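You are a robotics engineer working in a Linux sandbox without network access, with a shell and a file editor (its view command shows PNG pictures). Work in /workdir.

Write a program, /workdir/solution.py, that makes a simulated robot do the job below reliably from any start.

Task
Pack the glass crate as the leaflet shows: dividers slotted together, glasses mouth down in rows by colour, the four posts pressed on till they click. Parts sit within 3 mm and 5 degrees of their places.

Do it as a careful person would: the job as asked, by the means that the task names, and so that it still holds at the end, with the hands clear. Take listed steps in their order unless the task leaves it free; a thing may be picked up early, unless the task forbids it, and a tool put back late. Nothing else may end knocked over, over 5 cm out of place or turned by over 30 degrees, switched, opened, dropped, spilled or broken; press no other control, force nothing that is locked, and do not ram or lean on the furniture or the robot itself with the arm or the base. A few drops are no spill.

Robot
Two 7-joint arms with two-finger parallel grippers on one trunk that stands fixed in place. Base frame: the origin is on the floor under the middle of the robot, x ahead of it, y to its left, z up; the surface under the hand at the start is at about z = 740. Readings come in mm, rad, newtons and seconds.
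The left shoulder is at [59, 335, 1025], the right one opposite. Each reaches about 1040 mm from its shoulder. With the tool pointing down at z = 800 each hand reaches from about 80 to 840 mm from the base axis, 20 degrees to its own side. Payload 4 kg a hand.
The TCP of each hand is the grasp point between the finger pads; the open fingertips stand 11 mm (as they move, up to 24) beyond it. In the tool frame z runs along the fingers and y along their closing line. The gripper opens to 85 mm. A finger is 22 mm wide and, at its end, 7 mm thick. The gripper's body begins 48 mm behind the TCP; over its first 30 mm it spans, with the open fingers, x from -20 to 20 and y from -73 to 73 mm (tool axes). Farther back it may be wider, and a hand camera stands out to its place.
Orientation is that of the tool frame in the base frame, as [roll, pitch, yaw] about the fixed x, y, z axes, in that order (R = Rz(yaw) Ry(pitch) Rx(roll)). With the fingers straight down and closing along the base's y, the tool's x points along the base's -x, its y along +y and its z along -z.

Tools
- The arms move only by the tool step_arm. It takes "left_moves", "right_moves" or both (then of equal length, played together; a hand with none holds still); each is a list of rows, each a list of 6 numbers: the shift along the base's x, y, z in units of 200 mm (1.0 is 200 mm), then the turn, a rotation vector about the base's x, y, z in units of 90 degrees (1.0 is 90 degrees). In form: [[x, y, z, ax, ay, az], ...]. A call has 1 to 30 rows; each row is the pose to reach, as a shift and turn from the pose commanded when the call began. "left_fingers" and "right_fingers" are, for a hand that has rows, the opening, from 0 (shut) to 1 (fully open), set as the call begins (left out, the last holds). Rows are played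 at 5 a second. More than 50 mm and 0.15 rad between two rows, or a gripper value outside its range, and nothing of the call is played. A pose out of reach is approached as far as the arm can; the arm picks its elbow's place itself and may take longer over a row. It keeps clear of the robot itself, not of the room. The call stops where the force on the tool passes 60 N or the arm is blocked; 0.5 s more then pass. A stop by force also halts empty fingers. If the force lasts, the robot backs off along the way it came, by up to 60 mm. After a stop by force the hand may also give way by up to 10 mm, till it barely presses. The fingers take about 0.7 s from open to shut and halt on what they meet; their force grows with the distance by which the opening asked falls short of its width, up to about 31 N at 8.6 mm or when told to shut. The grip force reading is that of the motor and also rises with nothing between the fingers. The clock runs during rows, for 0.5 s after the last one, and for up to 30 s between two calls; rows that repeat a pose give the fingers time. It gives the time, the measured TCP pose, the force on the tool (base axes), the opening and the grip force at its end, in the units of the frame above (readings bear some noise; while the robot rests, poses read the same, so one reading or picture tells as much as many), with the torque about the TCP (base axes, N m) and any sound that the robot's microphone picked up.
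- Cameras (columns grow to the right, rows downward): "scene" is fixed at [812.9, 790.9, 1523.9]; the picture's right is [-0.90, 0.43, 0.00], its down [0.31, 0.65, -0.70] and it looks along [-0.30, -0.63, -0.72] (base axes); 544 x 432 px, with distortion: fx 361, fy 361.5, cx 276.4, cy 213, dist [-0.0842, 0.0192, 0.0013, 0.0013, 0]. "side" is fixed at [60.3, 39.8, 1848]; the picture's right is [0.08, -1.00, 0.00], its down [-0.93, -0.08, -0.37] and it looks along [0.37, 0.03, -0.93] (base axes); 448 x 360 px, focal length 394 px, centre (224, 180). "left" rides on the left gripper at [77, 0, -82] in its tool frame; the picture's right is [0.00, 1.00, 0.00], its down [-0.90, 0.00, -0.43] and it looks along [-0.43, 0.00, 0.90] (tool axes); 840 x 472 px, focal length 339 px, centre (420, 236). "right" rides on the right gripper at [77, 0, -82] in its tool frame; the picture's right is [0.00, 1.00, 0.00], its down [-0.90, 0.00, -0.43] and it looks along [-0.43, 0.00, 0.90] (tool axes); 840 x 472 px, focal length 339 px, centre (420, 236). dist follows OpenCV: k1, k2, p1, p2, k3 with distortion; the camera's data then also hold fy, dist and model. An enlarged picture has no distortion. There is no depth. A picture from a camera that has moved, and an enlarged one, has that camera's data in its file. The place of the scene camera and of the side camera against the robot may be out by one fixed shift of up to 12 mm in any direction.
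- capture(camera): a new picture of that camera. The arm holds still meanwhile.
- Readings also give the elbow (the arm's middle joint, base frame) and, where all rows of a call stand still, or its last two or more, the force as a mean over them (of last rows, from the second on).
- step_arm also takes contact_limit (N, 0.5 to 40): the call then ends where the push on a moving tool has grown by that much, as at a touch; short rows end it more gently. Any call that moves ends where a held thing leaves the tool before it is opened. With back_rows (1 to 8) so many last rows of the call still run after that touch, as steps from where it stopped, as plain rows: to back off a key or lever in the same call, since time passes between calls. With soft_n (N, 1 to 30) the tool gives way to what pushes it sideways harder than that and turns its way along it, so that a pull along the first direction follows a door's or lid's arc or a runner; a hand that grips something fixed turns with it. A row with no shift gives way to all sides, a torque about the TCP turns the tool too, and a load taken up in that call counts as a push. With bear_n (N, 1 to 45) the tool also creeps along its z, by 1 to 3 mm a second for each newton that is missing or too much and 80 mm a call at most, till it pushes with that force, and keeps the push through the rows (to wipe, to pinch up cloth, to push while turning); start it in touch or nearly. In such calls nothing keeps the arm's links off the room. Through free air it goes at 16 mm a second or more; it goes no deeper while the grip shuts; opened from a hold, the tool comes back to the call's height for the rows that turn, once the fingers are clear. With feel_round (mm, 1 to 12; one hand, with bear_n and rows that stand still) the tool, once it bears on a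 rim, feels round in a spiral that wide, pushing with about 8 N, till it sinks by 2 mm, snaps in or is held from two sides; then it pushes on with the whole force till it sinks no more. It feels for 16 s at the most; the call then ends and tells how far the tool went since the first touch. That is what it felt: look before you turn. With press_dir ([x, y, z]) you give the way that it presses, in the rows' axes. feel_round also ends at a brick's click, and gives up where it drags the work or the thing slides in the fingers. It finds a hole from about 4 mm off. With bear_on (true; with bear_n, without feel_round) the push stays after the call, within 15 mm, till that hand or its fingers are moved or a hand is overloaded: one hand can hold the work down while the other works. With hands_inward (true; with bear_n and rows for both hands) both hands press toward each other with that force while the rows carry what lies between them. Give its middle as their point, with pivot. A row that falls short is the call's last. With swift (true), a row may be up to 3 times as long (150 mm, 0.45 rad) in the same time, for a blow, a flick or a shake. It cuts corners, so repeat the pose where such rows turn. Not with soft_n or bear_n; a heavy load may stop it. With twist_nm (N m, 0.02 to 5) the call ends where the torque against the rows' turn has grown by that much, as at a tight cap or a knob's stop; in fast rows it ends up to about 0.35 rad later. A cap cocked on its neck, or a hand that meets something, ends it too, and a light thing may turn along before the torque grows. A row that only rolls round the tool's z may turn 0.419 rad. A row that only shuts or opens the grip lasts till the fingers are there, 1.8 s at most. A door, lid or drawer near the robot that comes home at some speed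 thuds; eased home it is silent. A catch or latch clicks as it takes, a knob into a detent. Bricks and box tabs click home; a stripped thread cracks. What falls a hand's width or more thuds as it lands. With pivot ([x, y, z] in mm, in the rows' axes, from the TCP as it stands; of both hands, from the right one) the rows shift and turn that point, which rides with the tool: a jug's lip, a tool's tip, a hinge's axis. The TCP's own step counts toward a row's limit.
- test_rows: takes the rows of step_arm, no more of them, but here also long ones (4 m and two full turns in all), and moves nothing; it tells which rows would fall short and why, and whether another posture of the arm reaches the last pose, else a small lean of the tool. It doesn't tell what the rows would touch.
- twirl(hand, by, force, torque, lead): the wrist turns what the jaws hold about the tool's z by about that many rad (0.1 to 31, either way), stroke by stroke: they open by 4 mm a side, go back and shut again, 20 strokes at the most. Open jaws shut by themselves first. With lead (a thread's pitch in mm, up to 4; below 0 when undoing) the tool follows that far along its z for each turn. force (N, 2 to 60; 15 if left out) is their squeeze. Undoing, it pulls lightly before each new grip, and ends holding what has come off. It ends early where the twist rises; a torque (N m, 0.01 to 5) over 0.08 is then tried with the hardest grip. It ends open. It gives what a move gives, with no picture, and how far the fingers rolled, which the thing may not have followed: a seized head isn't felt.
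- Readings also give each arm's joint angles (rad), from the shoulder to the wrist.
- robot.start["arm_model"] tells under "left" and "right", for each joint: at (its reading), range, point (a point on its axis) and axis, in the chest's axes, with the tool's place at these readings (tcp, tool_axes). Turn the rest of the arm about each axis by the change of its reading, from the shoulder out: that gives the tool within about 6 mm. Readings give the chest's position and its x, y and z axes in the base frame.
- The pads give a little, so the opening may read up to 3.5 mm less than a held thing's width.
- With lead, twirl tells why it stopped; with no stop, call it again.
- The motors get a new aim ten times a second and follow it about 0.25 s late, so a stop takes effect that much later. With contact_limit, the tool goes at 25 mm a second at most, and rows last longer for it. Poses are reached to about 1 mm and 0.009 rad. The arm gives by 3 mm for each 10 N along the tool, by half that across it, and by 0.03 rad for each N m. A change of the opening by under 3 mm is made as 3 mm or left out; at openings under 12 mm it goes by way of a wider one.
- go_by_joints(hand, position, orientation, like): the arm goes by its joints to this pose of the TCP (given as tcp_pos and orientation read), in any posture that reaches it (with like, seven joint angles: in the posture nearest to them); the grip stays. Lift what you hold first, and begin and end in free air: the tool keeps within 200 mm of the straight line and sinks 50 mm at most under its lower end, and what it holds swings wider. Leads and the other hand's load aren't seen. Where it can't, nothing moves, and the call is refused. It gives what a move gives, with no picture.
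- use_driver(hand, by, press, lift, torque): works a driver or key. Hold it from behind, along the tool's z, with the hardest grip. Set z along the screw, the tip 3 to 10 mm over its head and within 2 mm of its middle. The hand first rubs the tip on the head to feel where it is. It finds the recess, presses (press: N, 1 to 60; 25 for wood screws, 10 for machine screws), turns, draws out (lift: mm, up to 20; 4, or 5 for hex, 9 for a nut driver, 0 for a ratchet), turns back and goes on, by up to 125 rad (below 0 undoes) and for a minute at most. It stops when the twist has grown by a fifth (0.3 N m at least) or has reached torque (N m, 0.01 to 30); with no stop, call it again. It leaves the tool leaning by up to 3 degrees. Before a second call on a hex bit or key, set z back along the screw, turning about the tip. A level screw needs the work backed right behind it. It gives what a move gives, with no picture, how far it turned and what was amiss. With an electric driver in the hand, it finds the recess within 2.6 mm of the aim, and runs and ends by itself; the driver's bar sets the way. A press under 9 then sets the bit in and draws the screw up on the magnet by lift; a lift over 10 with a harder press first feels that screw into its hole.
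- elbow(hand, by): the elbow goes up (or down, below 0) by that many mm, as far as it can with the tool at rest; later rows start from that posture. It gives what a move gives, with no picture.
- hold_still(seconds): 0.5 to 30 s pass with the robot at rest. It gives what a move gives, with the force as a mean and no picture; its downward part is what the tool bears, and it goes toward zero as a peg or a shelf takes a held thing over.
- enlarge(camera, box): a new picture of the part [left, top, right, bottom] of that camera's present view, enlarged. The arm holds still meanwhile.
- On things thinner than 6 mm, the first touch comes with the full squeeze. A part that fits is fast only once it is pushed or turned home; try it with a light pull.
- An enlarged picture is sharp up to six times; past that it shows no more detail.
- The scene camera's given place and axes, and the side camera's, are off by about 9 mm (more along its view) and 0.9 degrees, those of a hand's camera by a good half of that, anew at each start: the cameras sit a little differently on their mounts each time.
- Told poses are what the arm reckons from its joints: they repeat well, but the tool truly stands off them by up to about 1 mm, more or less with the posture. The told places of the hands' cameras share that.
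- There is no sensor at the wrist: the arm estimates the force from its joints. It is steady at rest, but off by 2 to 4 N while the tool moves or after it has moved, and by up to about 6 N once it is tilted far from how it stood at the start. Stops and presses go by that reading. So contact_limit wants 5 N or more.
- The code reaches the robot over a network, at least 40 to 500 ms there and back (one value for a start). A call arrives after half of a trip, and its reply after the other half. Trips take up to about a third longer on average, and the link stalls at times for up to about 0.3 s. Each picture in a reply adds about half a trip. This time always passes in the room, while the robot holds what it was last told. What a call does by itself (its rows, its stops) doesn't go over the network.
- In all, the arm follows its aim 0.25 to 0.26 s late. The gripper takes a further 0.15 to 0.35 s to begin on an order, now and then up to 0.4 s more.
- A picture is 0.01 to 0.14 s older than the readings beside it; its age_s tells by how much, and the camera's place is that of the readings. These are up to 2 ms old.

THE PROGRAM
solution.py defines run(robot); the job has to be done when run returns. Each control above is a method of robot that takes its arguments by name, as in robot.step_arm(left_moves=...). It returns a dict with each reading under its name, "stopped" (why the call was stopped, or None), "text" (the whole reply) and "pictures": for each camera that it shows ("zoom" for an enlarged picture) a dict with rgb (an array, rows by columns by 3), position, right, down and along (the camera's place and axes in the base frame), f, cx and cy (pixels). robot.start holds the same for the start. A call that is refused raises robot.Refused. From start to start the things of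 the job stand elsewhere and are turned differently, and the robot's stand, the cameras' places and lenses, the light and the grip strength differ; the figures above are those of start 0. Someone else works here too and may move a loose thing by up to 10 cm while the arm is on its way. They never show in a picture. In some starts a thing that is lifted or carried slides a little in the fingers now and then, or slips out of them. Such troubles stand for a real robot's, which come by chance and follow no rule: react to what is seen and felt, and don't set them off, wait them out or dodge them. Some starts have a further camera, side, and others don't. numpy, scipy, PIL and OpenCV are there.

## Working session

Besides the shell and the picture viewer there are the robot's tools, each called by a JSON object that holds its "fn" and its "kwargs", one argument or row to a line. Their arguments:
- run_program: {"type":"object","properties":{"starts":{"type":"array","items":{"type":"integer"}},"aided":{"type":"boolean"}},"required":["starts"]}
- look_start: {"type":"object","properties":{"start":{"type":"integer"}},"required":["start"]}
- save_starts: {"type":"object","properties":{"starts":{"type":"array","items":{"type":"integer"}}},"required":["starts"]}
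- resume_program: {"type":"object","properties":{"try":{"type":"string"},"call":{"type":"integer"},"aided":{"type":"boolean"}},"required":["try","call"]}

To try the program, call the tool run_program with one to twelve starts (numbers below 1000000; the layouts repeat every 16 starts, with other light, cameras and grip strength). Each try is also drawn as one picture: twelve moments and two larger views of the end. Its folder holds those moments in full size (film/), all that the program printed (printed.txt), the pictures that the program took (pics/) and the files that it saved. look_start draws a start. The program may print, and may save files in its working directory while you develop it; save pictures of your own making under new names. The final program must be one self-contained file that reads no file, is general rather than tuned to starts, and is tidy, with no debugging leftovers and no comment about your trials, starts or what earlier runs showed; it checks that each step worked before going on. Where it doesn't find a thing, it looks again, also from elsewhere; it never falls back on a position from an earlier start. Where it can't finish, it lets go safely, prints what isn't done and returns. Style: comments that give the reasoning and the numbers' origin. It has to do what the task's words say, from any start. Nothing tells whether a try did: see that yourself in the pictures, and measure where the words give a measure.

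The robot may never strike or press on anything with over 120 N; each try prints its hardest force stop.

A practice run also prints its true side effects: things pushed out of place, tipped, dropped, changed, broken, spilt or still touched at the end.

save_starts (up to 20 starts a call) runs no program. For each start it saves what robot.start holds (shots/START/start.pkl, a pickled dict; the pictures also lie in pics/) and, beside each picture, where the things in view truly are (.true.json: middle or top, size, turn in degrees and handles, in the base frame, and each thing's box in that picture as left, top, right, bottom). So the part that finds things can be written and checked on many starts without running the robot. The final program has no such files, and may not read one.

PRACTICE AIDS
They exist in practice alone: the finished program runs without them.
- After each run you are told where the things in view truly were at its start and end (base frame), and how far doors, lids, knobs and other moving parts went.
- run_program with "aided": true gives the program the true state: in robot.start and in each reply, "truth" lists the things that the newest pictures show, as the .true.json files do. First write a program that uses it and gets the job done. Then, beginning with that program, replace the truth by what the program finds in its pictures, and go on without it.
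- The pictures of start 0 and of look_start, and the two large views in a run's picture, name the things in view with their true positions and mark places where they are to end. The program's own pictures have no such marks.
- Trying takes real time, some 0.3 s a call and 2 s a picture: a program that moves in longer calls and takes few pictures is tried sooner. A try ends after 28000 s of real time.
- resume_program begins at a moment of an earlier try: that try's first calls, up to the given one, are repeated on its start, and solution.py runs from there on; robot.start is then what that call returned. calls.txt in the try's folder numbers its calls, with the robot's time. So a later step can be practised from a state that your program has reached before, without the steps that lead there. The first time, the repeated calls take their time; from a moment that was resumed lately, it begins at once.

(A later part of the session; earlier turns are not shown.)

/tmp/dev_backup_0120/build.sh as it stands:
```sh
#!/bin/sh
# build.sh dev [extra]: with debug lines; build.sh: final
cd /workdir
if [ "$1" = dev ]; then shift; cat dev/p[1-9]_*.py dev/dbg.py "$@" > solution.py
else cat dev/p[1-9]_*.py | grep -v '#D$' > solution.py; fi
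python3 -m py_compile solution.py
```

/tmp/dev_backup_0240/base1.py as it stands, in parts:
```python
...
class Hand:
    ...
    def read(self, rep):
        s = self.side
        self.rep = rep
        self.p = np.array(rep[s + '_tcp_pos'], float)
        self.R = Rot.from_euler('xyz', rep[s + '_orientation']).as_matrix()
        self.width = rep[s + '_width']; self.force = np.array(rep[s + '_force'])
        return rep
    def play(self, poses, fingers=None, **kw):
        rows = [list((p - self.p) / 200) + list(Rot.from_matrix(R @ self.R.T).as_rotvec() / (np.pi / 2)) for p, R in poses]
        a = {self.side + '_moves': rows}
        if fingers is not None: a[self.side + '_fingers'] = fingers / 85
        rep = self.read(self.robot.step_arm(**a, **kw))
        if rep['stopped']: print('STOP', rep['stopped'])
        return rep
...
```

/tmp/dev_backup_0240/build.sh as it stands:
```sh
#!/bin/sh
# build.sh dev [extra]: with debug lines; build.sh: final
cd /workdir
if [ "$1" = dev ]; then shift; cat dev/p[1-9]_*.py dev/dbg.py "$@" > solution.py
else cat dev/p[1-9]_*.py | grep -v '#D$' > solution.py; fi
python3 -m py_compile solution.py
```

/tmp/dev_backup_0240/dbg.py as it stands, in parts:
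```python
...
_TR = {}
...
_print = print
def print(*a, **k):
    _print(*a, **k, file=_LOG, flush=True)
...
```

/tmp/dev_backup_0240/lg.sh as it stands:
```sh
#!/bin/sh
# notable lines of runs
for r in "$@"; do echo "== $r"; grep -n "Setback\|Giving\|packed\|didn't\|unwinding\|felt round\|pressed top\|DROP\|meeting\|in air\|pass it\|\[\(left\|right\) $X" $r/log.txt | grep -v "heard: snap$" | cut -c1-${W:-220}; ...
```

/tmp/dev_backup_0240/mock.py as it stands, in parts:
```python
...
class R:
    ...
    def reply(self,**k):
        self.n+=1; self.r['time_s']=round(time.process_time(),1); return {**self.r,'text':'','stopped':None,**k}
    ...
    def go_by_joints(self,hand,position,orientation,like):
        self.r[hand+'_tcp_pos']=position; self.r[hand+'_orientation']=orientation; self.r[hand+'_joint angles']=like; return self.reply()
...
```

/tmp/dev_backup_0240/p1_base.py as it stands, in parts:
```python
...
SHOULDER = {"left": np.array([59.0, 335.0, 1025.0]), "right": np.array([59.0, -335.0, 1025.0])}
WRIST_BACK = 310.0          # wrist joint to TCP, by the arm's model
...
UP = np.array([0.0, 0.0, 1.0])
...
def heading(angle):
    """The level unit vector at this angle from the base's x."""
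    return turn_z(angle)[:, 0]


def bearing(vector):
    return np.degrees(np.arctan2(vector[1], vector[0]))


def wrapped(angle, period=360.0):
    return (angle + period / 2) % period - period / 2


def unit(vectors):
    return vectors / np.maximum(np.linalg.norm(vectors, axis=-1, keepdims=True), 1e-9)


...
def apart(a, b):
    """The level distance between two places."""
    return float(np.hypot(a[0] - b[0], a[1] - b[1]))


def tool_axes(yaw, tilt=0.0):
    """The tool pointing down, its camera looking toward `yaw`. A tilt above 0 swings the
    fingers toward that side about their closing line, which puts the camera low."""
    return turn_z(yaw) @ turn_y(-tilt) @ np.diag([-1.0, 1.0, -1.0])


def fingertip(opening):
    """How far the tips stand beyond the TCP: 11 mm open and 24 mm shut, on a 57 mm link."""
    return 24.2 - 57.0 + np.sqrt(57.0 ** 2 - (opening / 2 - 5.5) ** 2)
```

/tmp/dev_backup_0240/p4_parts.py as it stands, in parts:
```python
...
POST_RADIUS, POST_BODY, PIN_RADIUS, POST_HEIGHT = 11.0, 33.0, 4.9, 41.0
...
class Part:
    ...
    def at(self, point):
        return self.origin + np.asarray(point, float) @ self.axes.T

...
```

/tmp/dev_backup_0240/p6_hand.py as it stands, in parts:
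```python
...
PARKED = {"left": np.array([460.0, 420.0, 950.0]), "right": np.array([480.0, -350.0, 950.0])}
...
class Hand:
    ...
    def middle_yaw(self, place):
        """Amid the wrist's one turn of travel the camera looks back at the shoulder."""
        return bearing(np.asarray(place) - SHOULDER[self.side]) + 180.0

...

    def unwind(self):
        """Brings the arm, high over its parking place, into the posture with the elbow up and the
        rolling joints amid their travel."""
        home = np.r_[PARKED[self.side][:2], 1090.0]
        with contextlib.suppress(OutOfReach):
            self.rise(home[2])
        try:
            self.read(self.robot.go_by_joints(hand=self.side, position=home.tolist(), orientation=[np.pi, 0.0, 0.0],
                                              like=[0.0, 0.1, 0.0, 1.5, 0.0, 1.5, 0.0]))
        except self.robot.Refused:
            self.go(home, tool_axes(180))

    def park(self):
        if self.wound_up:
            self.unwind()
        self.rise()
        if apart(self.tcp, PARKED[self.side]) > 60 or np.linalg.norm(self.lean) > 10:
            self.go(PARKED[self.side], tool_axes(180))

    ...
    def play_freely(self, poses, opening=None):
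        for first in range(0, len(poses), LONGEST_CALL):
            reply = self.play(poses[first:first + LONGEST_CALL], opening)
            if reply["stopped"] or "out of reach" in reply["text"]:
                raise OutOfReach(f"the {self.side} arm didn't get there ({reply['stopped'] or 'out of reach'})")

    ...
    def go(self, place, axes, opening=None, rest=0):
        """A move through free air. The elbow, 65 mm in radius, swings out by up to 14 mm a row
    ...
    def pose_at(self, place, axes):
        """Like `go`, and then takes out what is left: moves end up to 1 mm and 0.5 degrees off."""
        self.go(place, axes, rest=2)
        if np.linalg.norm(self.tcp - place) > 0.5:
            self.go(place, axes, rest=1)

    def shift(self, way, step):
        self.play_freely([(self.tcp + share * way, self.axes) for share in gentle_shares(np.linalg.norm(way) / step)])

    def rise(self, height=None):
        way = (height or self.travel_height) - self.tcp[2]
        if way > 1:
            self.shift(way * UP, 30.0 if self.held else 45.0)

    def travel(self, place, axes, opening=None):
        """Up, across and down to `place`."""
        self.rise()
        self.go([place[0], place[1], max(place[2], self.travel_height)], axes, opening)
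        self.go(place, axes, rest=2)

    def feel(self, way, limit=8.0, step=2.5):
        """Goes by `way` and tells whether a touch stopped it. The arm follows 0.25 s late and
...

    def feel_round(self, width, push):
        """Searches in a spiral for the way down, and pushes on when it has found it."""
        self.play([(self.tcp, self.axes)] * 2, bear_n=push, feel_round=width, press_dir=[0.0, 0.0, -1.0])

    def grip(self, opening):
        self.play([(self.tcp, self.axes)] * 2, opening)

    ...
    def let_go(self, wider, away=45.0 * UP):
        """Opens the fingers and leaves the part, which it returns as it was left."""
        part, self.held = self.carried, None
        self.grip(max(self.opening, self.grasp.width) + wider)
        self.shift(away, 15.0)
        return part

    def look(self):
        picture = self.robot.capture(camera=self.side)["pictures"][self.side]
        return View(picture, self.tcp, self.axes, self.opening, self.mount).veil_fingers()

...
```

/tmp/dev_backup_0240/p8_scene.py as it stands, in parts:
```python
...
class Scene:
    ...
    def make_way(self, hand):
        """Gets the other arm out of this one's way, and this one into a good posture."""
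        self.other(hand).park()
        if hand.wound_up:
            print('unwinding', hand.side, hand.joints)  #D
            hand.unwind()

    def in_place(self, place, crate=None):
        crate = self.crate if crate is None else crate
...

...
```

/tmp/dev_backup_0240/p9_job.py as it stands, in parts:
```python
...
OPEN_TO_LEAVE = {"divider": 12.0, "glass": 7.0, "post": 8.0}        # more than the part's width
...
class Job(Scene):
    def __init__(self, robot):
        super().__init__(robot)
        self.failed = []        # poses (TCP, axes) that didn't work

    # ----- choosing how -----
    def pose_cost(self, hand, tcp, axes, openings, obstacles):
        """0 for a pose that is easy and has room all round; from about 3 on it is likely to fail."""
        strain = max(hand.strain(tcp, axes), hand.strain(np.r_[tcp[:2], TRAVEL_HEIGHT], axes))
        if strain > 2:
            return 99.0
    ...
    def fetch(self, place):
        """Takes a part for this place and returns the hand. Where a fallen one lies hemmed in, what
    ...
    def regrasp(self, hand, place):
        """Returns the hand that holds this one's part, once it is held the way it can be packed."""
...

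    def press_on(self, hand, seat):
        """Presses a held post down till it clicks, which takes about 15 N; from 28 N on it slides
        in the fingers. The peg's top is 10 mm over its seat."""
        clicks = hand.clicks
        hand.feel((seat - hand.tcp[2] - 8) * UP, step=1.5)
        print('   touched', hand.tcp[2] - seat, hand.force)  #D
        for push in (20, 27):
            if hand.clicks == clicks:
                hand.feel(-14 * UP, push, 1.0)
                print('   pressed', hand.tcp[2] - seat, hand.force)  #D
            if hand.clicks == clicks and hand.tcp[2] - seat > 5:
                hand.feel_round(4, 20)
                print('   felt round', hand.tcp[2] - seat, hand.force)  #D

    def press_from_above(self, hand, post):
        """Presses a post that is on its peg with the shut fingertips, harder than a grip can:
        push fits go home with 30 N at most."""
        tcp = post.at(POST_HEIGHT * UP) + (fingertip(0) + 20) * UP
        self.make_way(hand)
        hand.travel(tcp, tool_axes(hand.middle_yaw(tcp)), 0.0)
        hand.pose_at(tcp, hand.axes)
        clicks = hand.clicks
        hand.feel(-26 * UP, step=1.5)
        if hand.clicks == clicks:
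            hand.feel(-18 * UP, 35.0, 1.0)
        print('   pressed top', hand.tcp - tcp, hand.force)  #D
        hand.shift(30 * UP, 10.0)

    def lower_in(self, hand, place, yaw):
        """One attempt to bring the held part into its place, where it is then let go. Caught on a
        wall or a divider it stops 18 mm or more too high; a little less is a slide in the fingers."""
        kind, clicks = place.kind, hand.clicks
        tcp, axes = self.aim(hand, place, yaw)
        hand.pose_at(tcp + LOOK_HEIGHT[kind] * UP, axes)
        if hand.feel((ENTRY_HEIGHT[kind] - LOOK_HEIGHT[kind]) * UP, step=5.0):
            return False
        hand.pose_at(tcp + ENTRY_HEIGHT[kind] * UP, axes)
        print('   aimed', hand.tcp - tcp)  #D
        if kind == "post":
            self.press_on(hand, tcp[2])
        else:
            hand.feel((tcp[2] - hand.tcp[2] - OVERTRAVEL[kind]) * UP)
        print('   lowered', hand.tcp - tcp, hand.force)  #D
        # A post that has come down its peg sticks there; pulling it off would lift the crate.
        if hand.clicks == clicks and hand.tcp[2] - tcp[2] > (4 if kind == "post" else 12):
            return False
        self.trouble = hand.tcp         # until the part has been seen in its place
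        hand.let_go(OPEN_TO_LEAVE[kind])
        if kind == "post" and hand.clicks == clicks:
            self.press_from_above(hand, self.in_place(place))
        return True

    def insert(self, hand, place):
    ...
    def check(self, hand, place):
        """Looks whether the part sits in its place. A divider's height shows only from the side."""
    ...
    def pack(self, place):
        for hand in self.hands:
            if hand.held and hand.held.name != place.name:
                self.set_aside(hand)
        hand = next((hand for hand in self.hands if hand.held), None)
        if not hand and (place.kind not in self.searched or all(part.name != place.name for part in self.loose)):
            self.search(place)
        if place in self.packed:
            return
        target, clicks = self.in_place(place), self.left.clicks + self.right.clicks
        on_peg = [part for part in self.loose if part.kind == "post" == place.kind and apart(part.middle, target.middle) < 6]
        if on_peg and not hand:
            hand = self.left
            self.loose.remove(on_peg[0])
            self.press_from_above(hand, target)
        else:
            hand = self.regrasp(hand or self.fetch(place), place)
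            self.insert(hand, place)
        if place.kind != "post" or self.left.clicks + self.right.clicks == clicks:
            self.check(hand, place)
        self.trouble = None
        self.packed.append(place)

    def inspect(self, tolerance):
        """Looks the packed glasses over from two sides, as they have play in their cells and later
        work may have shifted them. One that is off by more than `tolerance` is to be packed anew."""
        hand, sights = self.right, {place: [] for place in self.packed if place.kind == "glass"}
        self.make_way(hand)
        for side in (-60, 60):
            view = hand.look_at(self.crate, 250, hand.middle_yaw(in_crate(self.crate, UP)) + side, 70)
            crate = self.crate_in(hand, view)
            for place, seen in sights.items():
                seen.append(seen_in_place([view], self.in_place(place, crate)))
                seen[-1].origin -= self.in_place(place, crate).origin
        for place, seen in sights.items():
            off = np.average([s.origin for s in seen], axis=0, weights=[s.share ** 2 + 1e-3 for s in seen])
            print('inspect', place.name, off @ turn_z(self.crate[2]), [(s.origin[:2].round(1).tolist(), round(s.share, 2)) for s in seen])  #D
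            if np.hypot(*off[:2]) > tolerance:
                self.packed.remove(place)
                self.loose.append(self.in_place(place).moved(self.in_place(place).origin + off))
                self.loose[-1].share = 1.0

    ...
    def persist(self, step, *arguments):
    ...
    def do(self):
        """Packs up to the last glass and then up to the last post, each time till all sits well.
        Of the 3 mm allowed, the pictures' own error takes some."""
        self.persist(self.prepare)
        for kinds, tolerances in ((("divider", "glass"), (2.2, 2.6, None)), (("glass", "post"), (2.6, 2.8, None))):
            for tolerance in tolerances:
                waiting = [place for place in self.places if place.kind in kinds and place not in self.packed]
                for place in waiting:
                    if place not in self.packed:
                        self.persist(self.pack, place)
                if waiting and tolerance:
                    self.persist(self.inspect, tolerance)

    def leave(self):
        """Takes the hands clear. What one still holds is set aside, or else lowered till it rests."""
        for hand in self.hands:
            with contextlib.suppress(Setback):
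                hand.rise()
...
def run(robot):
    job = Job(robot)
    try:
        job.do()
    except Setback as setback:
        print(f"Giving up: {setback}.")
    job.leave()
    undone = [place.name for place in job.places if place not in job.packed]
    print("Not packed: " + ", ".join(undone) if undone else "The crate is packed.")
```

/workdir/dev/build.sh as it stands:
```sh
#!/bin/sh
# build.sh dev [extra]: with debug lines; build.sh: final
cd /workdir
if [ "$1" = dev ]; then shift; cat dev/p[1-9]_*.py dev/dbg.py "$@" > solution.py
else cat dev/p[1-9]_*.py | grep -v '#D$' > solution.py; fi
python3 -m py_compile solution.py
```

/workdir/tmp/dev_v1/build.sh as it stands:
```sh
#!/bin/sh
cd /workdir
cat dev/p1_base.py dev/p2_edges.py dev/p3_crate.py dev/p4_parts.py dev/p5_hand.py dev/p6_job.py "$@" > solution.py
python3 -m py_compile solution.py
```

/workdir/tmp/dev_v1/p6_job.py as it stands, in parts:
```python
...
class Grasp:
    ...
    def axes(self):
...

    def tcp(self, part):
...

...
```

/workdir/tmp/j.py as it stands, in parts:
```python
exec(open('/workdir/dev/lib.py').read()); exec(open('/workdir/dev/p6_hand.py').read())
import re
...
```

```bash
cd /workdir; cat > dev/exp8.py <<'E'

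def run(robot):
    h = Hand(robot, 'left')
    _print(h.tcp, h.joints, h.opening)
    home = [460, 420, 1090]
    for like in ([0.0, 0.1, 0.0, 1.5, 0.0, 1.5, 0.0],):
        try:
            h.read(robot.go_by_joints(hand='left', position=home, orientation=[np.pi, 0, 0], like=like))
            _print('ok', h.joints, h.reply['time_s'])
        except robot.Refused as e:
            _print('refused', e)
    h.go(home, tool_axes(180))
    _print(h.tcp, h.joints)
    try:
        h.read(robot.go_by_joints(hand='left', position=home, orientation=[np.pi, 0, 0], like=like))
        _print('ok', h.joints, h.reply['time_s'])
    except robot.Refused as e:
        _print('refused', e)
    def turn(goal, n=60):
        now = np.array(h.joints[4:])
        wrist = h.tcp - WRIST_BACK * h.axes[:, 2]
        stands = Rotation.from_euler("ZYZ", np.linspace(now, goal, n) * [1, -1, 1]).as_matrix()
        stands = h.axes @ stands[0].T @ stands
        poses = [(wrist + WRIST_BACK * axes[:, 2], axes) for axes in stands[1:]]
        for f in range(0, len(poses), 20):
            r = h.play(poses[f:f + 20])
            _print('  ', h.tcp, h.joints, r['stopped'], 'out of reach' in r['text'], h.opening)
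    for goal in ([0, 1.46, 0], [2.9, -1.46, -2.9], [0, 1.46, 0], [-2.9, -1.46, 2.9], [0, 1.46, 0], [2.9, -1.46, 2.9], [0, 1.46, 0]):
        _print('goal', goal)
        try:
            turn(goal, 64)
        except Setback as e:
            _print(e)
E
sh dev/build.sh dev dev/exp8.py
```

```text
(no output)
```

{"fn": "resume_program", "kwargs": {
  "try": "017_start45",
  "call": 461
}}

```text
start 45: the program ran to its end; ended at 1006 s after 31 calls; force stops 0; side effects: gc post2 is still touched; picture: runs/018_start45/film.png
truly, at the start (base frame, mm): glass crate middle [534.0, 74.0, 768.0], turned -15.0 degrees; white divider middle [551.0, 413.0, 766.0], turned -96.0 degrees; black divider middle [661.0, 402.0, 766.0], turned -96.0 degrees; white divider middle [497.0, 419.0, 766.0], turned -96.0 degrees; black divider middle [606.0, 408.0, 766.0], turned -96.0 degrees; green glass middle [432.0, -157.0, 781.0], turned -94.0 degrees; green glass middle [521.0, -339.0, 781.0], turned -94.0 degrees; green glass middle [613.0, -246.0, 781.0], turned 172.0 degrees; orange glass middle [450.0, -334.0, 781.0], turned 89.0 degrees; orange glass middle [532.0, -163.0, 781.0], turned -94.0 degrees; orange glass middle [632.0, -170.0, 781.0], turned -94.0 degrees; blue glass middle [427.0, -245.0, 781.0], turned -94.0 degrees; blue glass middle [527.0, -251.0, 781.0], turned -94.0 degrees; blue glass middle [790.0, -193.0, 773.0], turned 48.0 degrees; stacking post middle [369.0, 524.0, 751.0], turned 168.0 degrees; stacking post middle [458.0, 456.0, 759.0], turned 12.0 degrees
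truly, at the end (base frame, mm): glass crate middle [534.0, 74.0, 768.0], turned -15.0 degrees; white divider middle [566.0, 65.0, 765.0], turned 75.0 degrees; black divider middle [543.0, 104.0, 765.0], turned 165.0 degrees; white divider middle [503.0, 82.0, 765.0], turned 75.0 degrees; black divider middle [526.0, 42.0, 765.0], turned 165.0 degrees; green glass middle [613.0, 120.0, 780.0], turned -34.0 degrees; green glass middle [551.0, 136.0, 780.0], turned -18.0 degrees; green glass middle [489.0, 153.0, 780.0], turned -82.0 degrees; orange glass middle [597.0, 57.0, 780.0], turned 180.0 degrees; orange glass middle [535.0, 73.0, 780.0], turned -79.0 degrees; orange glass middle [473.0, 90.0, 780.0], turned -93.0 degrees; blue glass middle [518.0, 11.0, 780.0], turned -49.0 degrees; blue glass middle [456.0, 28.0, 780.0], turned -78.0 degrees; blue glass middle [579.0, -5.0, 780.0], turned -26.0 degrees; stacking post middle [369.0, 524.0, 751.0], turned 168.0 degrees; stacking post middle [459.0, 203.0, 808.0], turned 48.0 degrees
6] None False 21.7
   [ 464.9  397.  1091.3] [-0.414, 0.248, -0.248, 1.438, -0.019, 1.461, 0.023] None False 21.7
goal [2.9, -1.46, -2.9]
   [ 691.5  579.1 1267.4] [-0.222, 0.236, 0.005, 1.442, 0.778, 0.49, -0.813] None False 21.7
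   [ 757.2  353.2 1345.7] [-1.031, 0.56, -1.396, 1.421, 0.96, 0.229, -0.531] None False 21.7
   [ 527.4  302.4 1121.8] [-1.023, 0.745, -1.669, 1.41, 0.517, 1.368, -0.377] None False 21.7
   [ 477.7  330.5 1104.5] [-1.035, 0.7, -1.62, 1.421, 0.482, 1.529, -0.443] None False 21.7
goal [0, 1.46, 0]
   [ 462.4  289.2 1119.3] [-1.026, 0.756, -1.689, 1.419, 0.393, 1.527, -0.367] None False 21.7
   [ 444.8  249.  1142.6] [-1.009, 0.81, -1.775, 1.422, 0.326, 1.517, -0.314] None False 21.7
   [ 429.7  212.9 1169. ] [-0.977, 0.871, -1.85, 1.421, 0.264, 1.491, -0.264] None False 21.7
   [ 428.   209.  1175.2] [-0.983, 0.881, -1.866, 1.424, 0.253, 1.477, -0.25] None False 21.7
goal [-2.9, -1.46, 2.9]
   [ 555.   141.1 1495.7] [-0.834, 1.108, -2.182, 1.417, 0.213, 0.449, 0.026] None False 21.7
   [ 733.   276.6 1393.2] [-1.045, 0.625, -1.515, 1.433, -0.024, 0.12, -0.269] None False 21.7
   [ 491.2  208.1 1176.2] [-1.037, 0.653, -1.548, 1.417, 0.009, 1.276, -0.07] None False 21.7
   [ 430.1  205.8 1179. ] [-1.047, 0.709, -1.635, 1.429, -0.009, 1.435, 0.009] None False 21.7
goal [0, 1.46, 0]
   [ 429.5  206.2 1177.8] [-1.042, 0.705, -1.63, 1.428, -0.007, 1.442, 0.005] None False 21.7
   [ 425.2  208.8 1176.7] [-1.047, 0.703, -1.632, 1.428, -0.007, 1.454, 0.007] None False 21.7
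   [ 424.9  211.  1175.3] [-1.052, 0.705, -1.632, 1.433, -0.007, 1.454, 0.012] None False 21.7
   [ 424.6  209.5 1175.4] [-1.035, 0.705, -1.621, 1.421, -0.007, 1.47, 0.005] None False 21.7
goal [2.9, -1.46, 2.9]
   [ 729.   317.6 1284.7] [-1.031, 0.707, -1.621, 1.412, 0.908, 0.546, 0.939] None False 21.7
   [ 655.6  199.5 1493.1] [-1.038, 0.637, -1.52, 1.412, 1.737, -0.489, 1.861] None False 21.7
   [ 424.3  139.2 1274.8] [-1.038, 0.667, -1.564, 1.422, 2.7, -1.339, 2.815] None False 21.7
   [ 397.7  168.7 1229.3] [-1.04, 0.661, -1.569, 1.421, 2.848, -1.475, 2.946] None False 21.7
goal [0, 1.46, 0]
   [ 628.2  171.7 1478.5] [-1.04, 0.635, -1.527, 1.419, 1.894, -0.578, 2.032] None False 21.7
   [ 747.   331.6 1327.8] [-0.534, 0.257, -0.426, 1.431, 2.072, -0.417, -0.435] None False 21.7
   [ 490.9  236.  1153.9] [-0.276, 0.227, -0.068, 1.452, 2.51, -1.497, -2.335] None False 21.7
   [ 434.8  220.1 1165.2] [-0.267, 0.229, -0.059, 1.447, 2.491, -1.693, -2.499] None False 21.7
```

```bash
cd /workdir; head -12 runs/018_start45/printed.txt | cut -c1-500
```

```text
[ 574.1  102.2 1090.5] [1.491, 0.45, 1.094, 1.649, -2.927, -0.735, -2.939] 21.7
refused it found no way there; nothing moved
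[ 459.4  420.3 1089.8] [-0.466, 0.255, -0.321, 1.436, -3.065, -1.468, -3.0]
refused it found no way there; nothing moved
goal [0, 1.46, 0]
   [ 694.5  587.4 1281.2] [-0.449, 0.255, -0.297, 1.436, -2.103, -0.529, -2.039] None False 21.7
   [ 753.4  353.4 1327.8] [-0.436, 0.25, -0.279, 1.436, -1.141, 0.403, -1.084] None False 21.7
   [ 515.3  361.5 1099.8] [-0.415, 0.248, -0.253, 1.442, -0.162, 1.318, -0.126] None False 21.7
   [ 464.9  397.  1091.3] [-0.414, 0.248, -0.248, 1.438, -0.019, 1.461, 0.023] None False 21.7
goal [2.9, -1.46, -2.9]
   [ 691.5  579.1 1267.4] [-0.222, 0.236, 0.005, 1.442, 0.778, 0.49, -0.813] None False 21.7
   [ 757.2  353.2 1345.7] [-1.031, 0.56, -1.396, 1.421, 0.96, 0.229, -0.531] None False 21.7
```

```bash
cd /workdir; cat > dev/exp8.py <<'E'

def run(robot):
    h = Hand(robot, 'left')
    home = np.array([460, 420, 1090.])
    def by(place, axes, like):
        try:
            h.read(robot.go_by_joints(hand='left', position=place.tolist(), orientation=Rotation.from_matrix(axes).as_euler('xyz').tolist(), like=list(map(float, like))))
            _print('  ok', h.tcp.round(), np.round(h.joints, 2), h.reply['time_s'])
        except robot.Refused as e:
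            _print('  refused', e)
    def turn(goal, n):
        line = np.linspace(h.joints, [*h.joints[:4], *goal], n + 1)
        wrist = h.tcp - WRIST_BACK * h.axes[:, 2]
        stands = Rotation.from_euler("ZYZ", line[:, 4:] * [1, -1, 1]).as_matrix()
        stands = h.axes @ stands[0].T @ stands
        for axes, like in zip(stands[1:], line[1:]):
            by(wrist + WRIST_BACK * axes[:, 2], axes, like)
    h.go(home, tool_axes(180))
    for goal, n in (([0, 1.46, 0], 3), ([2.9, -1.46, -2.9], 3), ([0, 1.46, 0], 3), ([-2.9, -1.46, 2.9], 5), ([0, 1.46, 0], 2), ([2.9, -1.46, 2.9], 5), ([0, 1.46, 0], 5)):
        _print('goal', goal)
        turn(goal, n)
    by(home, tool_axes(180), [0.0, 0.1, 0.0, 1.5, 0.0, 1.5, 0.0])
E
sh dev/build.sh dev dev/exp8.py
```

```text
(no output)
```

{"fn": "resume_program", "kwargs": {
  "try": "017_start45",
  "call": 461
}}

```text
start 45: the program ran to its end; ended at 973 s after 28 calls; force stops 0; side effects: gc post2 is still touched; picture: runs/019_start45/film.png
truly, at the start (base frame, mm): glass crate middle [534.0, 74.0, 768.0], turned -15.0 degrees; white divider middle [551.0, 413.0, 766.0], turned -96.0 degrees; black divider middle [661.0, 402.0, 766.0], turned -96.0 degrees; white divider middle [497.0, 419.0, 766.0], turned -96.0 degrees; black divider middle [606.0, 408.0, 766.0], turned -96.0 degrees; green glass middle [432.0, -157.0, 781.0], turned -94.0 degrees; green glass middle [521.0, -339.0, 781.0], turned -94.0 degrees; green glass middle [613.0, -246.0, 781.0], turned 172.0 degrees; orange glass middle [450.0, -334.0, 781.0], turned 89.0 degrees; orange glass middle [532.0, -163.0, 781.0], turned -94.0 degrees; orange glass middle [632.0, -170.0, 781.0], turned -94.0 degrees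; blue glass middle [427.0, -245.0, 781.0], turned -94.0 degrees; blue glass middle [527.0, -251.0, 781.0], turned -94.0 degrees; blue glass middle [790.0, -193.0, 773.0], turned 48.0 degrees; stacking post middle [369.0, 524.0, 751.0], turned 168.0 degrees; stacking post middle [458.0, 456.0, 759.0], turned 12.0 degrees
truly, at the end (base frame, mm): glass crate middle [534.0, 74.0, 768.0], turned -15.0 degrees; white divider middle [566.0, 65.0, 765.0], turned 75.0 degrees; black divider middle [543.0, 104.0, 765.0], turned 165.0 degrees; white divider middle [503.0, 82.0, 765.0], turned 75.0 degrees; black divider middle [526.0, 42.0, 765.0], turned 165.0 degrees; green glass middle [613.0, 120.0, 780.0], turned -34.0 degrees; green glass middle [551.0, 136.0, 780.0], turned -18.0 degrees; green glass middle [489.0, 153.0, 780.0], turned -82.0 degrees; orange glass middle [597.0, 57.0, 780.0], turned 180.0 degrees; orange glass middle [535.0, 73.0, 780.0], turned -79.0 degrees; orange glass middle [473.0, 90.0, 780.0], turned -93.0 degrees; blue glass middle [518.0, 11.0, 780.0], turned -49.0 degrees; blue glass middle [456.0, 28.0, 780.0], turned -78.0 degrees; blue glass middle [579.0, -5.0, 780.0], turned -26.0 degrees; stacking post middle [369.0, 524.0, 751.0], turned 168.0 degrees; stacking post middle [459.0, 203.0, 808.0], turned 48.0 degrees
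goal [0, 1.46, 0]
  ok [ 703.  580. 1294.] [-0.5   0.25 -0.36  1.44 -2.03 -0.48 -2.01] 902.9
  refused it found no way there; nothing moved
  refused it found no way there; nothing moved
goal [2.9, -1.46, -2.9]
  ok [ 677.  555. 1573.] [-0.49  0.25 -0.35  1.44 -0.38 -0.8  -2.32] 909.0
  ok [ 636.  185. 1492.] [-0.5   0.26 -0.37  1.44  1.26 -1.13 -2.6 ] 914.7
  ok [ 474.  323. 1106.] [-0.42  0.25 -0.26  1.44  2.88 -1.47 -2.88] 920.3
goal [0, 1.46, 0]
  ok [ 745.  324. 1329.] [-0.4   0.25 -0.23  1.44  1.91 -0.51 -1.92] 924.2
  refused it found no way there; nothing moved
  refused it found no way there; nothing moved
goal [-2.9, -1.46, 2.9]
  ok [ 731.  311. 1498.] [-0.4   0.25 -0.22  1.44  0.94 -0.71 -0.96] 928.2
  ok [ 673.  476. 1617.] [-0.36  0.24 -0.18  1.44 -0.01 -0.89 -0.02] 932.0
  ok [ 578.  680. 1523.] [-0.38  0.24 -0.2   1.44 -0.98 -1.07  0.96] 935.9
  ok [ 491.  701. 1269.] [-0.41  0.24 -0.24  1.44 -1.94 -1.27  1.94] 939.7
  ok [ 452.  477. 1094.] [-0.44  0.25 -0.29  1.44 -2.88 -1.46  2.88] 943.7
goal [0, 1.46, 0]
  refused it found no way there; nothing moved
  refused it found no way there; nothing moved
goal [2.9, -1.46, 2.9]
  ok [ 441.  721. 1326.] [-0.41  0.25 -0.24  1.44 -1.74 -1.45  2.88] 948.3
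  ok [ 493.  611. 1641.] [-0.37  0.24 -0.19  1.45 -0.58 -1.44  2.86] 952.5
  ok [ 546.  279. 1661.] [-0.42  0.25 -0.26  1.44  0.58 -1.46  2.88] 956.7
  ok [ 536.  122. 1364.] [-0.43  0.25 -0.27  1.44  1.74 -1.47  2.89] 960.9
  ok [ 474.  326. 1104.] [-0.43  0.25 -0.27  1.44  2.9  -1.46  2.9 ] 965.1
goal [0, 1.46, 0]
  ok [ 665.  263. 1228.] [-0.4   0.25 -0.23  1.44  2.3  -0.89  2.33] 968.2
  ok [ 763.  376. 1358.] [-0.38  0.24 -0.2   1.44  1.71 -0.32  1.75] 972.3
  refused it found no way there; nothing moved
  refused it found no way there; nothing moved
  refused it found no way there; nothing moved
  refused it found no way there; nothing moved
```

```bash
cd /workdir; cat runs/019_start45/printed.txt | cut -c1-200
```

```text
goal [0, 1.46, 0]
  ok [ 703.  580. 1294.] [-0.5   0.25 -0.36  1.44 -2.03 -0.48 -2.01] 902.9
  refused it found no way there; nothing moved
  refused it found no way there; nothing moved
goal [2.9, -1.46, -2.9]
  ok [ 677.  555. 1573.] [-0.49  0.25 -0.35  1.44 -0.38 -0.8  -2.32] 909.0
  ok [ 636.  185. 1492.] [-0.5   0.26 -0.37  1.44  1.26 -1.13 -2.6 ] 914.7
  ok [ 474.  323. 1106.] [-0.42  0.25 -0.26  1.44  2.88 -1.47 -2.88] 920.3
goal [0, 1.46, 0]
  ok [ 745.  324. 1329.] [-0.4   0.25 -0.23  1.44  1.91 -0.51 -1.92] 924.2
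  refused it found no way there; nothing moved
  refused it found no way there; nothing moved
goal [-2.9, -1.46, 2.9]
  ok [ 731.  311. 1498.] [-0.4   0.25 -0.22  1.44  0.94 -0.71 -0.96] 928.2
  ok [ 673.  476. 1617.] [-0.36  0.24 -0.18  1.44 -0.01 -0.89 -0.02] 932.0
  ok [ 578.  680. 1523.] [-0.38  0.24 -0.2   1.44 -0.98 -1.07  0.96] 935.9
  ok [ 491.  701. 1269.] [-0.41  0.24 -0.24  1.44 -1.94 -1.27  1.94] 939.7
  ok [ 452.  477. 1094.] [-0.44  0.25 -0.29  1.44 -2.88 -1.46  2.88] 943.7
goal [0, 1.46, 0]
  refused it found no way there; nothing moved
  refused it found no way there; nothing moved
goal [2.9, -1.46, 2.9]
  ok [ 441.  721. 1326.] [-0.41  0.25 -0.24  1.44 -1.74 -1.45  2.88] 948.3
  ok [ 493.  611. 1641.] [-0.37  0.24 -0.19  1.45 -0.58 -1.44  2.86] 952.5
  ok [ 546.  279. 1661.] [-0.42  0.25 -0.26  1.44  0.58 -1.46  2.88] 956.7
  ok [ 536.  122. 1364.] [-0.43  0.25 -0.27  1.44  1.74 -1.47  2.89] 960.9
  ok [ 474.  326. 1104.] [-0.43  0.25 -0.27  1.44  2.9  -1.46  2.9 ] 965.1
goal [0, 1.46, 0]
  ok [ 665.  263. 1228.] [-0.4   0.25 -0.23  1.44  2.3  -0.89  2.33] 968.2
  ok [ 763.  376. 1358.] [-0.38  0.24 -0.2   1.44  1.71 -0.32  1.75] 972.3
  refused it found no way there; nothing moved
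  refused it found no way there; nothing moved
  refused it found no way there; nothing moved
  refused it found no way there; nothing moved
```

```bash
cd /workdir; cat > dev/exp8.py <<'E'

def run(robot):
    h = Hand(robot, 'left')
    home = np.array([460, 420, 1090.])
    def by(place, axes, like):
        try:
            h.read(robot.go_by_joints(hand='left', position=place.tolist(), orientation=Rotation.from_matrix(axes).as_euler('xyz').tolist(), like=list(map(float, like))))
            _print('  ok', h.tcp.round(), np.round(h.joints, 2), h.reply['time_s'])
        except robot.Refused as e:
            _print('  refused', e)
    def turn(goal):
        now = np.array(h.joints[4:])
        wrist = h.tcp - WRIST_BACK * h.axes[:, 2]
        line = np.linspace(now, goal, int(np.abs(goal - now).sum() / 0.14) + 2)
        stands = Rotation.from_euler("ZYZ", line * [1, -1, 1]).as_matrix()
        stands = h.axes @ stands[0].T @ stands
        try:
            h.play_freely([(wrist + WRIST_BACK * axes[:, 2], axes) for axes in stands[1:]])
        except Setback as e:
            _print(e)
        _print('   ', h.tcp.round(), np.round(h.joints, 2))
    def cross():
        s = np.sign(h.joints[5])
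        turn([np.sign(h.joints[4] + rng.normal() * .3) * 1.5, 0.4 * s, 0])
        turn([h.joints[4], -0.5 * s, h.joints[6]])
    rng = np.random.default_rng(0)
    h.go(home, tool_axes(180))
    for k in range(6):
        _print('unflip')
        cross()
        by(home, tool_axes(180), [0.0, 0.1, 0.0, 1.5, 0.0, 1.5, 0.0])
        _print('flip')
        cross()
        by(home, tool_axes(180 + rng.uniform(-60, 60)), [0.0, 0.1, 0.0, 1.5, np.sign(h.joints[4]) * 2.9, -1.5, rng.choice([-3, 3])])
E
sh dev/build.sh dev dev/exp8.py
```

```text
(no output)
```

{"fn": "resume_program", "kwargs": {
  "try": "017_start45",
  "call": 461
}}

```text
start 45: the program ran to its end; ended at 1004 s after 38 calls; force stops 0; side effects: gc post2 is still touched; picture: runs/020_start45/film.png
truly, at the start (base frame, mm): glass crate middle [534.0, 74.0, 768.0], turned -15.0 degrees; white divider middle [551.0, 413.0, 766.0], turned -96.0 degrees; black divider middle [661.0, 402.0, 766.0], turned -96.0 degrees; white divider middle [497.0, 419.0, 766.0], turned -96.0 degrees; black divider middle [606.0, 408.0, 766.0], turned -96.0 degrees; green glass middle [432.0, -157.0, 781.0], turned -94.0 degrees; green glass middle [521.0, -339.0, 781.0], turned -94.0 degrees; green glass middle [613.0, -246.0, 781.0], turned 172.0 degrees; orange glass middle [450.0, -334.0, 781.0], turned 89.0 degrees; orange glass middle [532.0, -163.0, 781.0], turned -94.0 degrees; orange glass middle [632.0, -170.0, 781.0], turned -94.0 degrees; blue glass middle [427.0, -245.0, 781.0], turned -94.0 degrees; blue glass middle [527.0, -251.0, 781.0], turned -94.0 degrees; blue glass middle [790.0, -193.0, 773.0], turned 48.0 degrees; stacking post middle [369.0, 524.0, 751.0],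 turned 168.0 degrees; stacking post middle [458.0, 456.0, 759.0], turned 12.0 degrees
truly, at the end (base frame, mm): glass crate middle [534.0, 74.0, 768.0], turned -15.0 degrees; white divider middle [566.0, 65.0, 765.0], turned 75.0 degrees; black divider middle [543.0, 104.0, 765.0], turned 165.0 degrees; white divider middle [503.0, 82.0, 765.0], turned 75.0 degrees; black divider middle [526.0, 42.0, 765.0], turned 165.0 degrees; green glass middle [613.0, 120.0, 780.0], turned -34.0 degrees; green glass middle [551.0, 136.0, 780.0], turned -18.0 degrees; green glass middle [489.0, 153.0, 780.0], turned -82.0 degrees; orange glass middle [597.0, 57.0, 780.0], turned 180.0 degrees; orange glass middle [535.0, 73.0, 780.0], turned -79.0 degrees; orange glass middle [473.0, 90.0, 780.0], turned -93.0 degrees; blue glass middle [518.0, 11.0, 780.0], turned -49.0 degrees; blue glass middle [456.0, 28.0, 780.0], turned -78.0 degrees; blue glass middle [579.0, -5.0, 780.0], turned -26.0 degrees; stacking post middle [369.0, 524.0, 751.0], turned 168.0 degrees; stacking post middle [459.0, 203.0, 808.0], turned 48.0 degrees
unflip
    [ 726.  581. 1366.] [-0.54  0.27 -0.43  1.43 -1.46 -0.43 -0.  ]
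    [ 747.  302. 1368.] [-0.52  0.27 -0.4   1.44 -1.47  0.52 -0.  ]
  ok [ 460.  420. 1090.] [-0.24  0.24 -0.02  1.44  0.    1.47  0.22] 914.6
flip
    [ 764.  366. 1361.] [-0.36  0.24 -0.18  1.43 -1.43  0.35 -0.04]
    [ 702.  613. 1388.] [-0.39  0.25 -0.22  1.44 -1.42 -0.51 -0.04]
  refused it found no way there; nothing moved
unflip
    [ 722.  585. 1373.] [-0.41  0.25 -0.24  1.43 -1.5  -0.39 -0.  ]
    [ 751.  318. 1370.] [-0.56  0.27 -0.45  1.44 -1.45  0.44 -0.  ]
  ok [ 460.  420. 1090.] [-0.26  0.24 -0.04  1.44  0.01  1.47  0.21] 931.4
flip
    [ 712.  598. 1359.] [-0.09  0.23  0.18  1.44  1.42  0.34  0.04]
    [ 762.  352. 1387.] [-0.06  0.24  0.22  1.45  1.4  -0.52  0.06]
  refused it found no way there; nothing moved
unflip
    [ 767.  386. 1370.] [-0.04  0.24  0.24  1.44  1.52 -0.4  -0.02]
    [ 679.  640. 1372.] [ 0.04  0.24  0.35  1.45  1.5   0.47 -0.04]
  ok [ 460.  420. 1090.] [-0.2   0.23  0.04  1.45 -0.01  1.46  0.24] 947.0
flip
    [ 763.  371. 1360.] [-0.36  0.24 -0.17  1.43 -1.41  0.35 -0.05]
    [ 701.  617. 1392.] [-0.43  0.25 -0.28  1.44 -1.37 -0.53 -0.06]
  refused it found no way there; nothing moved
unflip
    [ 723.  584. 1371.] [-0.45  0.25 -0.3   1.44 -1.49 -0.4   0.  ]
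    [ 750.  317. 1370.] [-0.43  0.25 -0.28  1.44 -1.5   0.5   0.  ]
  ok [ 460.  420. 1090.] [-0.26  0.23 -0.05  1.45  0.01  1.46  0.21] 963.9
flip
    [ 762.  362. 1360.] [-0.39  0.24 -0.22  1.44 -1.46  0.36  0.  ]
    [ 702.  612. 1379.] [-0.3   0.24 -0.1   1.45 -1.48 -0.46 -0.01]
  refused it found no way there; nothing moved
unflip
    [ 714.  596. 1374.] [-0.3   0.24 -0.11  1.44 -1.52 -0.42  0.03]
    [ 754.  325. 1369.] [-0.77  0.32 -0.77  1.43 -1.31  0.31 -0.02]
  ok [ 459.  420. 1090.] [-0.24  0.24 -0.02  1.44  0.    1.46  0.22] 980.2
flip
    [ 763.  366. 1360.] [-0.36  0.24 -0.18  1.44 -1.42  0.36 -0.04]
    [ 702.  616. 1389.] [-0.37  0.25 -0.2   1.44 -1.4  -0.51 -0.06]
  refused it found no way there; nothing moved
unflip
    [ 720.  590. 1371.] [-0.39  0.25 -0.22  1.43 -1.52 -0.41  0.03]
    [ 754.  319. 1374.] [-0.45  0.26 -0.3   1.43 -1.52  0.48  0.04]
  ok [ 460.  420. 1090.] [-0.26  0.23 -0.04  1.45  0.01  1.46  0.22] 996.7
flip
    [ 710.  599. 1359.] [-0.08  0.23  0.2   1.45  1.46  0.35 -0.  ]
    [ 760.  351. 1379.] [-0.25  0.24 -0.03  1.45  1.49 -0.45  0.  ]
  refused it found no way there; nothing moved
```

```bash
cd /workdir; cat runs/020_start45/printed.txt | cut -c1-200 | head -30
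```

```text
unflip
    [ 726.  581. 1366.] [-0.54  0.27 -0.43  1.43 -1.46 -0.43 -0.  ]
    [ 747.  302. 1368.] [-0.52  0.27 -0.4   1.44 -1.47  0.52 -0.  ]
  ok [ 460.  420. 1090.] [-0.24  0.24 -0.02  1.44  0.    1.47  0.22] 914.6
flip
    [ 764.  366. 1361.] [-0.36  0.24 -0.18  1.43 -1.43  0.35 -0.04]
    [ 702.  613. 1388.] [-0.39  0.25 -0.22  1.44 -1.42 -0.51 -0.04]
  refused it found no way there; nothing moved
unflip
    [ 722.  585. 1373.] [-0.41  0.25 -0.24  1.43 -1.5  -0.39 -0.  ]
    [ 751.  318. 1370.] [-0.56  0.27 -0.45  1.44 -1.45  0.44 -0.  ]
  ok [ 460.  420. 1090.] [-0.26  0.24 -0.04  1.44  0.01  1.47  0.21] 931.4
flip
    [ 712.  598. 1359.] [-0.09  0.23  0.18  1.44  1.42  0.34  0.04]
    [ 762.  352. 1387.] [-0.06  0.24  0.22  1.45  1.4  -0.52  0.06]
  refused it found no way there; nothing moved
unflip
    [ 767.  386. 1370.] [-0.04  0.24  0.24  1.44  1.52 -0.4  -0.02]
    [ 679.  640. 1372.] [ 0.04  0.24  0.35  1.45  1.5   0.47 -0.04]
  ok [ 460.  420. 1090.] [-0.2   0.23  0.04  1.45 -0.01  1.46  0.24] 947.0
flip
    [ 763.  371. 1360.] [-0.36  0.24 -0.17  1.43 -1.41  0.35 -0.05]
    [ 701.  617. 1392.] [-0.43  0.25 -0.28  1.44 -1.37 -0.53 -0.06]
  refused it found no way there; nothing moved
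unflip
    [ 723.  584. 1371.] [-0.45  0.25 -0.3   1.44 -1.49 -0.4   0.  ]
    [ 750.  317. 1370.] [-0.43  0.25 -0.28  1.44 -1.5   0.5   0.  ]
  ok [ 460.  420. 1090.] [-0.26  0.23 -0.05  1.45  0.01  1.46  0.21] 963.9
flip
    [ 762.  362. 1360.] [-0.39  0.24 -0.22  1.44 -1.46  0.36  0.  ]
```

```bash
cd /workdir; python3 - <<'E'
import re
p='dev/p6_hand.py'; s=open(p).read()
old=s[s.index('    def unwind(self):'):s.index('    def park(self):')]
new='''    def go_by_joints(self, place):
        """To this place, pointing down, with the elbow up and the rolling joints amid their
        travel. Tells whether the robot found a way."""
        try:
            self.read(self.robot.go_by_joints(hand=self.side, position=place.tolist(), orientation=[np.pi, 0.0, 0.0],
                                              like=[0.0, 0.1, 0.0, 1.5, 0.0, 1.5, 0.0]))
        except self.robot.Refused:
            return False
        return True

    def turn_wrist(self, angles):
        """Takes the wrist's three joints straight to these angles, by just under the 0.15 rad of a row."""
        now = np.array(self.joints[4:])
        line = np.linspace(now, angles, int(np.abs(angles - now).sum() / 0.14) + 2)
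        stands = Rotation.from_euler("ZYZ", line * [1, -1, 1]).as_matrix()
        self.play_freely([(self.tcp + WRIST_BACK * (axes - self.axes)[:, 2], axes)
                          for axes in self.axes @ stands[0].T @ stands[1:]])

    def unwind(self):
        """Brings the arm into its usual posture, high over its parking place."""
        home = np.r_[PARKED[self.side][:2], 1090.0]
        with contextlib.suppress(OutOfReach):
            self.rise(home[2])
        if self.go_by_joints(home):
            return
        with contextlib.suppress(OutOfReach):
            self.go(home * [1, 0.7, 1], tool_axes(180))         # room for the hand to swing
        if self.joints[5] < 0:
            # By joints the robot won't take a loaded wrist through its straight posture. Rows do,
            # if they cross it sideways, where the elbow can't swing out to avoid it.
            self.turn_wrist([np.copysign(1.5, self.joints[4]), -0.4, 0.0])
            self.turn_wrist([self.joints[4], 0.5, self.joints[6]])
            print('   wrist turned over', self.joints)  #D
        if not self.go_by_joints(home):
            self.go(home, tool_axes(180))

'''
s=s.replace(old,new)
old=s[s.index('    def feel_round(self'):s.index('    def grip(self')]
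new='''    def press(self, push):
        """Presses straight down. The arm gives 0.3 mm a newton, and as it gives its joints carry
        the hand outward by a quarter of that, which the way is slanted to make up for."""
        inward = unit((SHOULDER[self.side] - self.tcp) * [1, 1, 0])
        self.feel((0.3 * push + 7) * (0.25 * inward - UP), push, 1.0)

'''+old
s=s.replace(old,new)
open(p,'w').write(s)

p='dev/p9_job.py'; s=open(p).read()
old=s[s.index('    def press_on(self'):s.index('    def lower_in(self')]
new='''    def press_on(self, hand, seat, pushes):
        """Presses a post down with these forces in turn, till it clicks; `seat` is the TCP's height
        then. Off by a millimetre, a post stops on the peg's top, 10 mm over its seat, or on the
        taper below that. Force would wedge it there, so it is first moved round under a light push."""
        clicks = hand.clicks
        hand.feel((seat - hand.tcp[2] - 8) * UP, step=1.5)
        print('   touched', hand.tcp[2] - seat, hand.force)  #D
        for push in pushes:
            if hand.clicks == clicks and hand.tcp[2] - seat > 2.5:
                hand.feel_round(4 if hand.tcp[2] - seat > 8.5 else 2, 20)
                print('   felt round', hand.tcp[2] - seat, hand.force)  #D
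            if hand.clicks == clicks:
                hand.press(push)
                print('   pressed', hand.tcp[2] - seat, hand.force)  #D

    def press_from_above(self, place):
        """Presses a post that is on its peg with the shut fingertips, harder than a grip can:
        push fits go home with 30 N at most."""
        hand = self.left
        tcp = self.in_place(place).at(POST_HEIGHT * UP) + (fingertip(0) + 20) * UP
        self.make_way(hand)
        hand.travel(tcp, tool_axes(hand.middle_yaw(tcp)), 0.0)
        hand.pose_at(tcp, hand.axes)
        self.press_on(hand, tcp[2] - 20, (25, 35))
        print('   pressed top', hand.tcp - tcp, hand.force)  #D
        hand.shift(30 * UP, 10.0)

'''
s=s.replace(old,new)
s=s.replace('''            self.press_on(hand, tcp[2])
''','''            self.press_on(hand, tcp[2], (20, 27))       # about 15 N do; from 28 N on it slides in the fingers
''')
s=s.replace('''        hand.let_go(OPEN_TO_LEAVE[kind])
        if kind == "post" and hand.clicks == clicks:
            self.press_from_above(hand, self.in_place(place))
        return True
''','''        hand.let_go(OPEN_TO_LEAVE[kind])
        return True
''')
old=s[s.index('        target, clicks = self.in_place(place), self.left.clicks'):s.index('    def inspect(self')]
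new='''        target, clicks = self.in_place(place), self.clicks
        on_peg = [part for part in self.loose if part.kind == "post" == place.kind and apart(part.middle, target.middle) < 6]
        if on_peg and not hand:
            self.loose.remove(on_peg[0])
        else:
            hand = self.regrasp(hand or self.fetch(place), place)
            self.insert(hand, place)
        if place.kind != "post":
            self.check(hand, place)
        elif self.clicks == clicks and not self.press_from_above(place):
            self.check(self.left, place)
            self.unheard.append(place)
        self.trouble = None
        self.packed.append(place)

'''
s=s.replace(old,new)
s=s.replace('''        self.failed = []        # poses (TCP, axes) that didn't work
''','''        self.failed = []        # poses (TCP, axes) that didn't work
        self.unheard = []       # the places of posts that are on their pegs, but haven't clicked

    @property
    def clicks(self):
        return self.left.clicks + self.right.clicks
''')
s=s.replace('''        push fits go home with 30 N at most."""
        hand = self.left
''','''        push fits go home with 30 N at most. Tells whether it clicked."""
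        hand, clicks = self.left, self.clicks
''')
s=s.replace('''        hand.shift(30 * UP, 10.0)

    def lower_in''','''        hand.shift(30 * UP, 10.0)
        return self.clicks > clicks

    def lower_in''')
s=s.replace('''                    self.persist(self.inspect, tolerance)

''','''                    self.persist(self.inspect, tolerance)
        # A post that was wedged on its peg has had time to settle.
        for _ in range(2):
            self.unheard = [place for place in self.unheard if not self.persist(self.press_from_above, place)]

''')
s=s.replace('''    undone = [place.name for place in job.places if place not in job.packed]
    print("Not packed: " + ", ".join(undone) if undone else "The crate is packed.")''','''    undone = ([f"a {place.name} isn't packed" for place in job.places if place not in job.packed]
              + [f"a {place.name} wasn't heard to click" for place in job.unheard])
    print("Not done: " + ", ".join(undone) + "." if undone else "The crate is packed.")''')
open(p,'w').write(s)
E
cat > dev/exp9.py <<'E'

# deliberate aim errors for posts; half of the jams are let go of at once and pressed from above
_aim = Job.aim
_rng = None
def _aim2(self, hand, place, yaw):
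    global _rng
    _rng = _rng or np.random.default_rng(int(self.crate[0] * 100))
    tcp, axes = _aim(self, hand, place, yaw)
    if place.kind == 'post':
        a = _rng.uniform(0, 360)
        print('   EXP error toward %.0f from outward' % wrapped(a - bearing(tcp - SHOULDER[hand.side])))
        tcp = tcp + 0.9 * heading(a)
    return tcp, axes
Job.aim = _aim2
_press_on = Job.press_on
def _tilts(self, hand, what):
    hand.look()
    print('   EXP', what, [(t['centre'], t['tilt']) for t in _TR.get('now', []) if 'post' in t['name'] and apart(t['centre'], hand.tcp) < 40 or 'crate' in t['name']])
def _press_on2(self, hand, seat, pushes):
    if hand.held and _rng.random() < 0.45:
        clicks = hand.clicks
        hand.feel((seat - hand.tcp[2] - 8) * UP, step=1.5)
        print('   EXP first touch', hand.tcp[2] - seat)
        if hand.clicks == clicks and hand.tcp[2] - seat < 8:
            if hand.tcp[2] - seat > 3:
                hand.feel(-6 * UP + 3 * unit((hand.tcp - SHOULDER[hand.side]) * [1, 1, 0]), 16, 1.0)
            print('   EXP let go at', hand.tcp[2] - seat)
            raise _Early()
        if hand.clicks > clicks: return
    _press_on(self, hand, seat, pushes)
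    _tilts(self, hand, 'after')
Job.press_on = _press_on2
class _Early(Exception): pass
_lower = Job.lower_in
def _lower2(self, hand, place, yaw):
    try:
        return _lower(self, hand, place, yaw)
    except _Early:
        self.trouble = hand.tcp
        hand.let_go(8)
        _tilts(self, hand, 'left')
        return True
Job.lower_in = _lower2
E
sed -i 's/Giving\\|packed/Giving\\|Not done\\|packed/' dev/lg.sh
sh dev/build.sh dev && python3 dev/mock.py 3 0.1 2>&1 | tail -3; tail -2 tmp/mock/log.txt; sh dev/build.sh dev dev/exp9.py
```

```text
calls 312 8.803908754
Giving up: a step failed 6 times over.
Not done: a white divider isn't packed, a black divider isn't packed, a black divider isn't packed, a green glass isn't packed, a green glass isn't packed, a green glass isn't packed, a orange glass isn't packed, a orange glass isn't packed, a orange glass isn't packed, a blue glass isn't packed, a blue glass isn't packed, a blue glass isn't packed, a red post isn't packed, a red post isn't packed, a red post isn't packed, a red post isn't packed.
```

```bash
cd /workdir; python3 - <<'E'
p='dev/p9_job.py'; s=open(p).read()
s=s.replace('''f"a {place.name} isn't packed"''','''f"{place.name} not packed"''').replace('''f"a {place.name} wasn't heard to click"''','''f"{place.name} not heard to click"''')
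open(p,'w').write(s)
E
sh dev/build.sh dev; for a in "3 0" "4 0.01" "5 0.02"; do python3 dev/mock.py $a 2>&1 | tail -3; tail -1 tmp/mock/log.txt | cut -c1-200; done; sh dev/build.sh dev dev/exp9.py
```

```text
calls 451 33.712243562
The crate is packed.
calls 557 19.250747223
Not done: green glass not packed, orange glass not packed, orange glass not packed, orange glass not packed, blue glass not packed, blue glass not packed, blue glass not packed, red post not packed, r
calls 290 8.532142442
Not done: white divider not packed, black divider not packed, black divider not packed, green glass not packed, green glass not packed, green glass not packed, orange glass not packed, orange glass no
```

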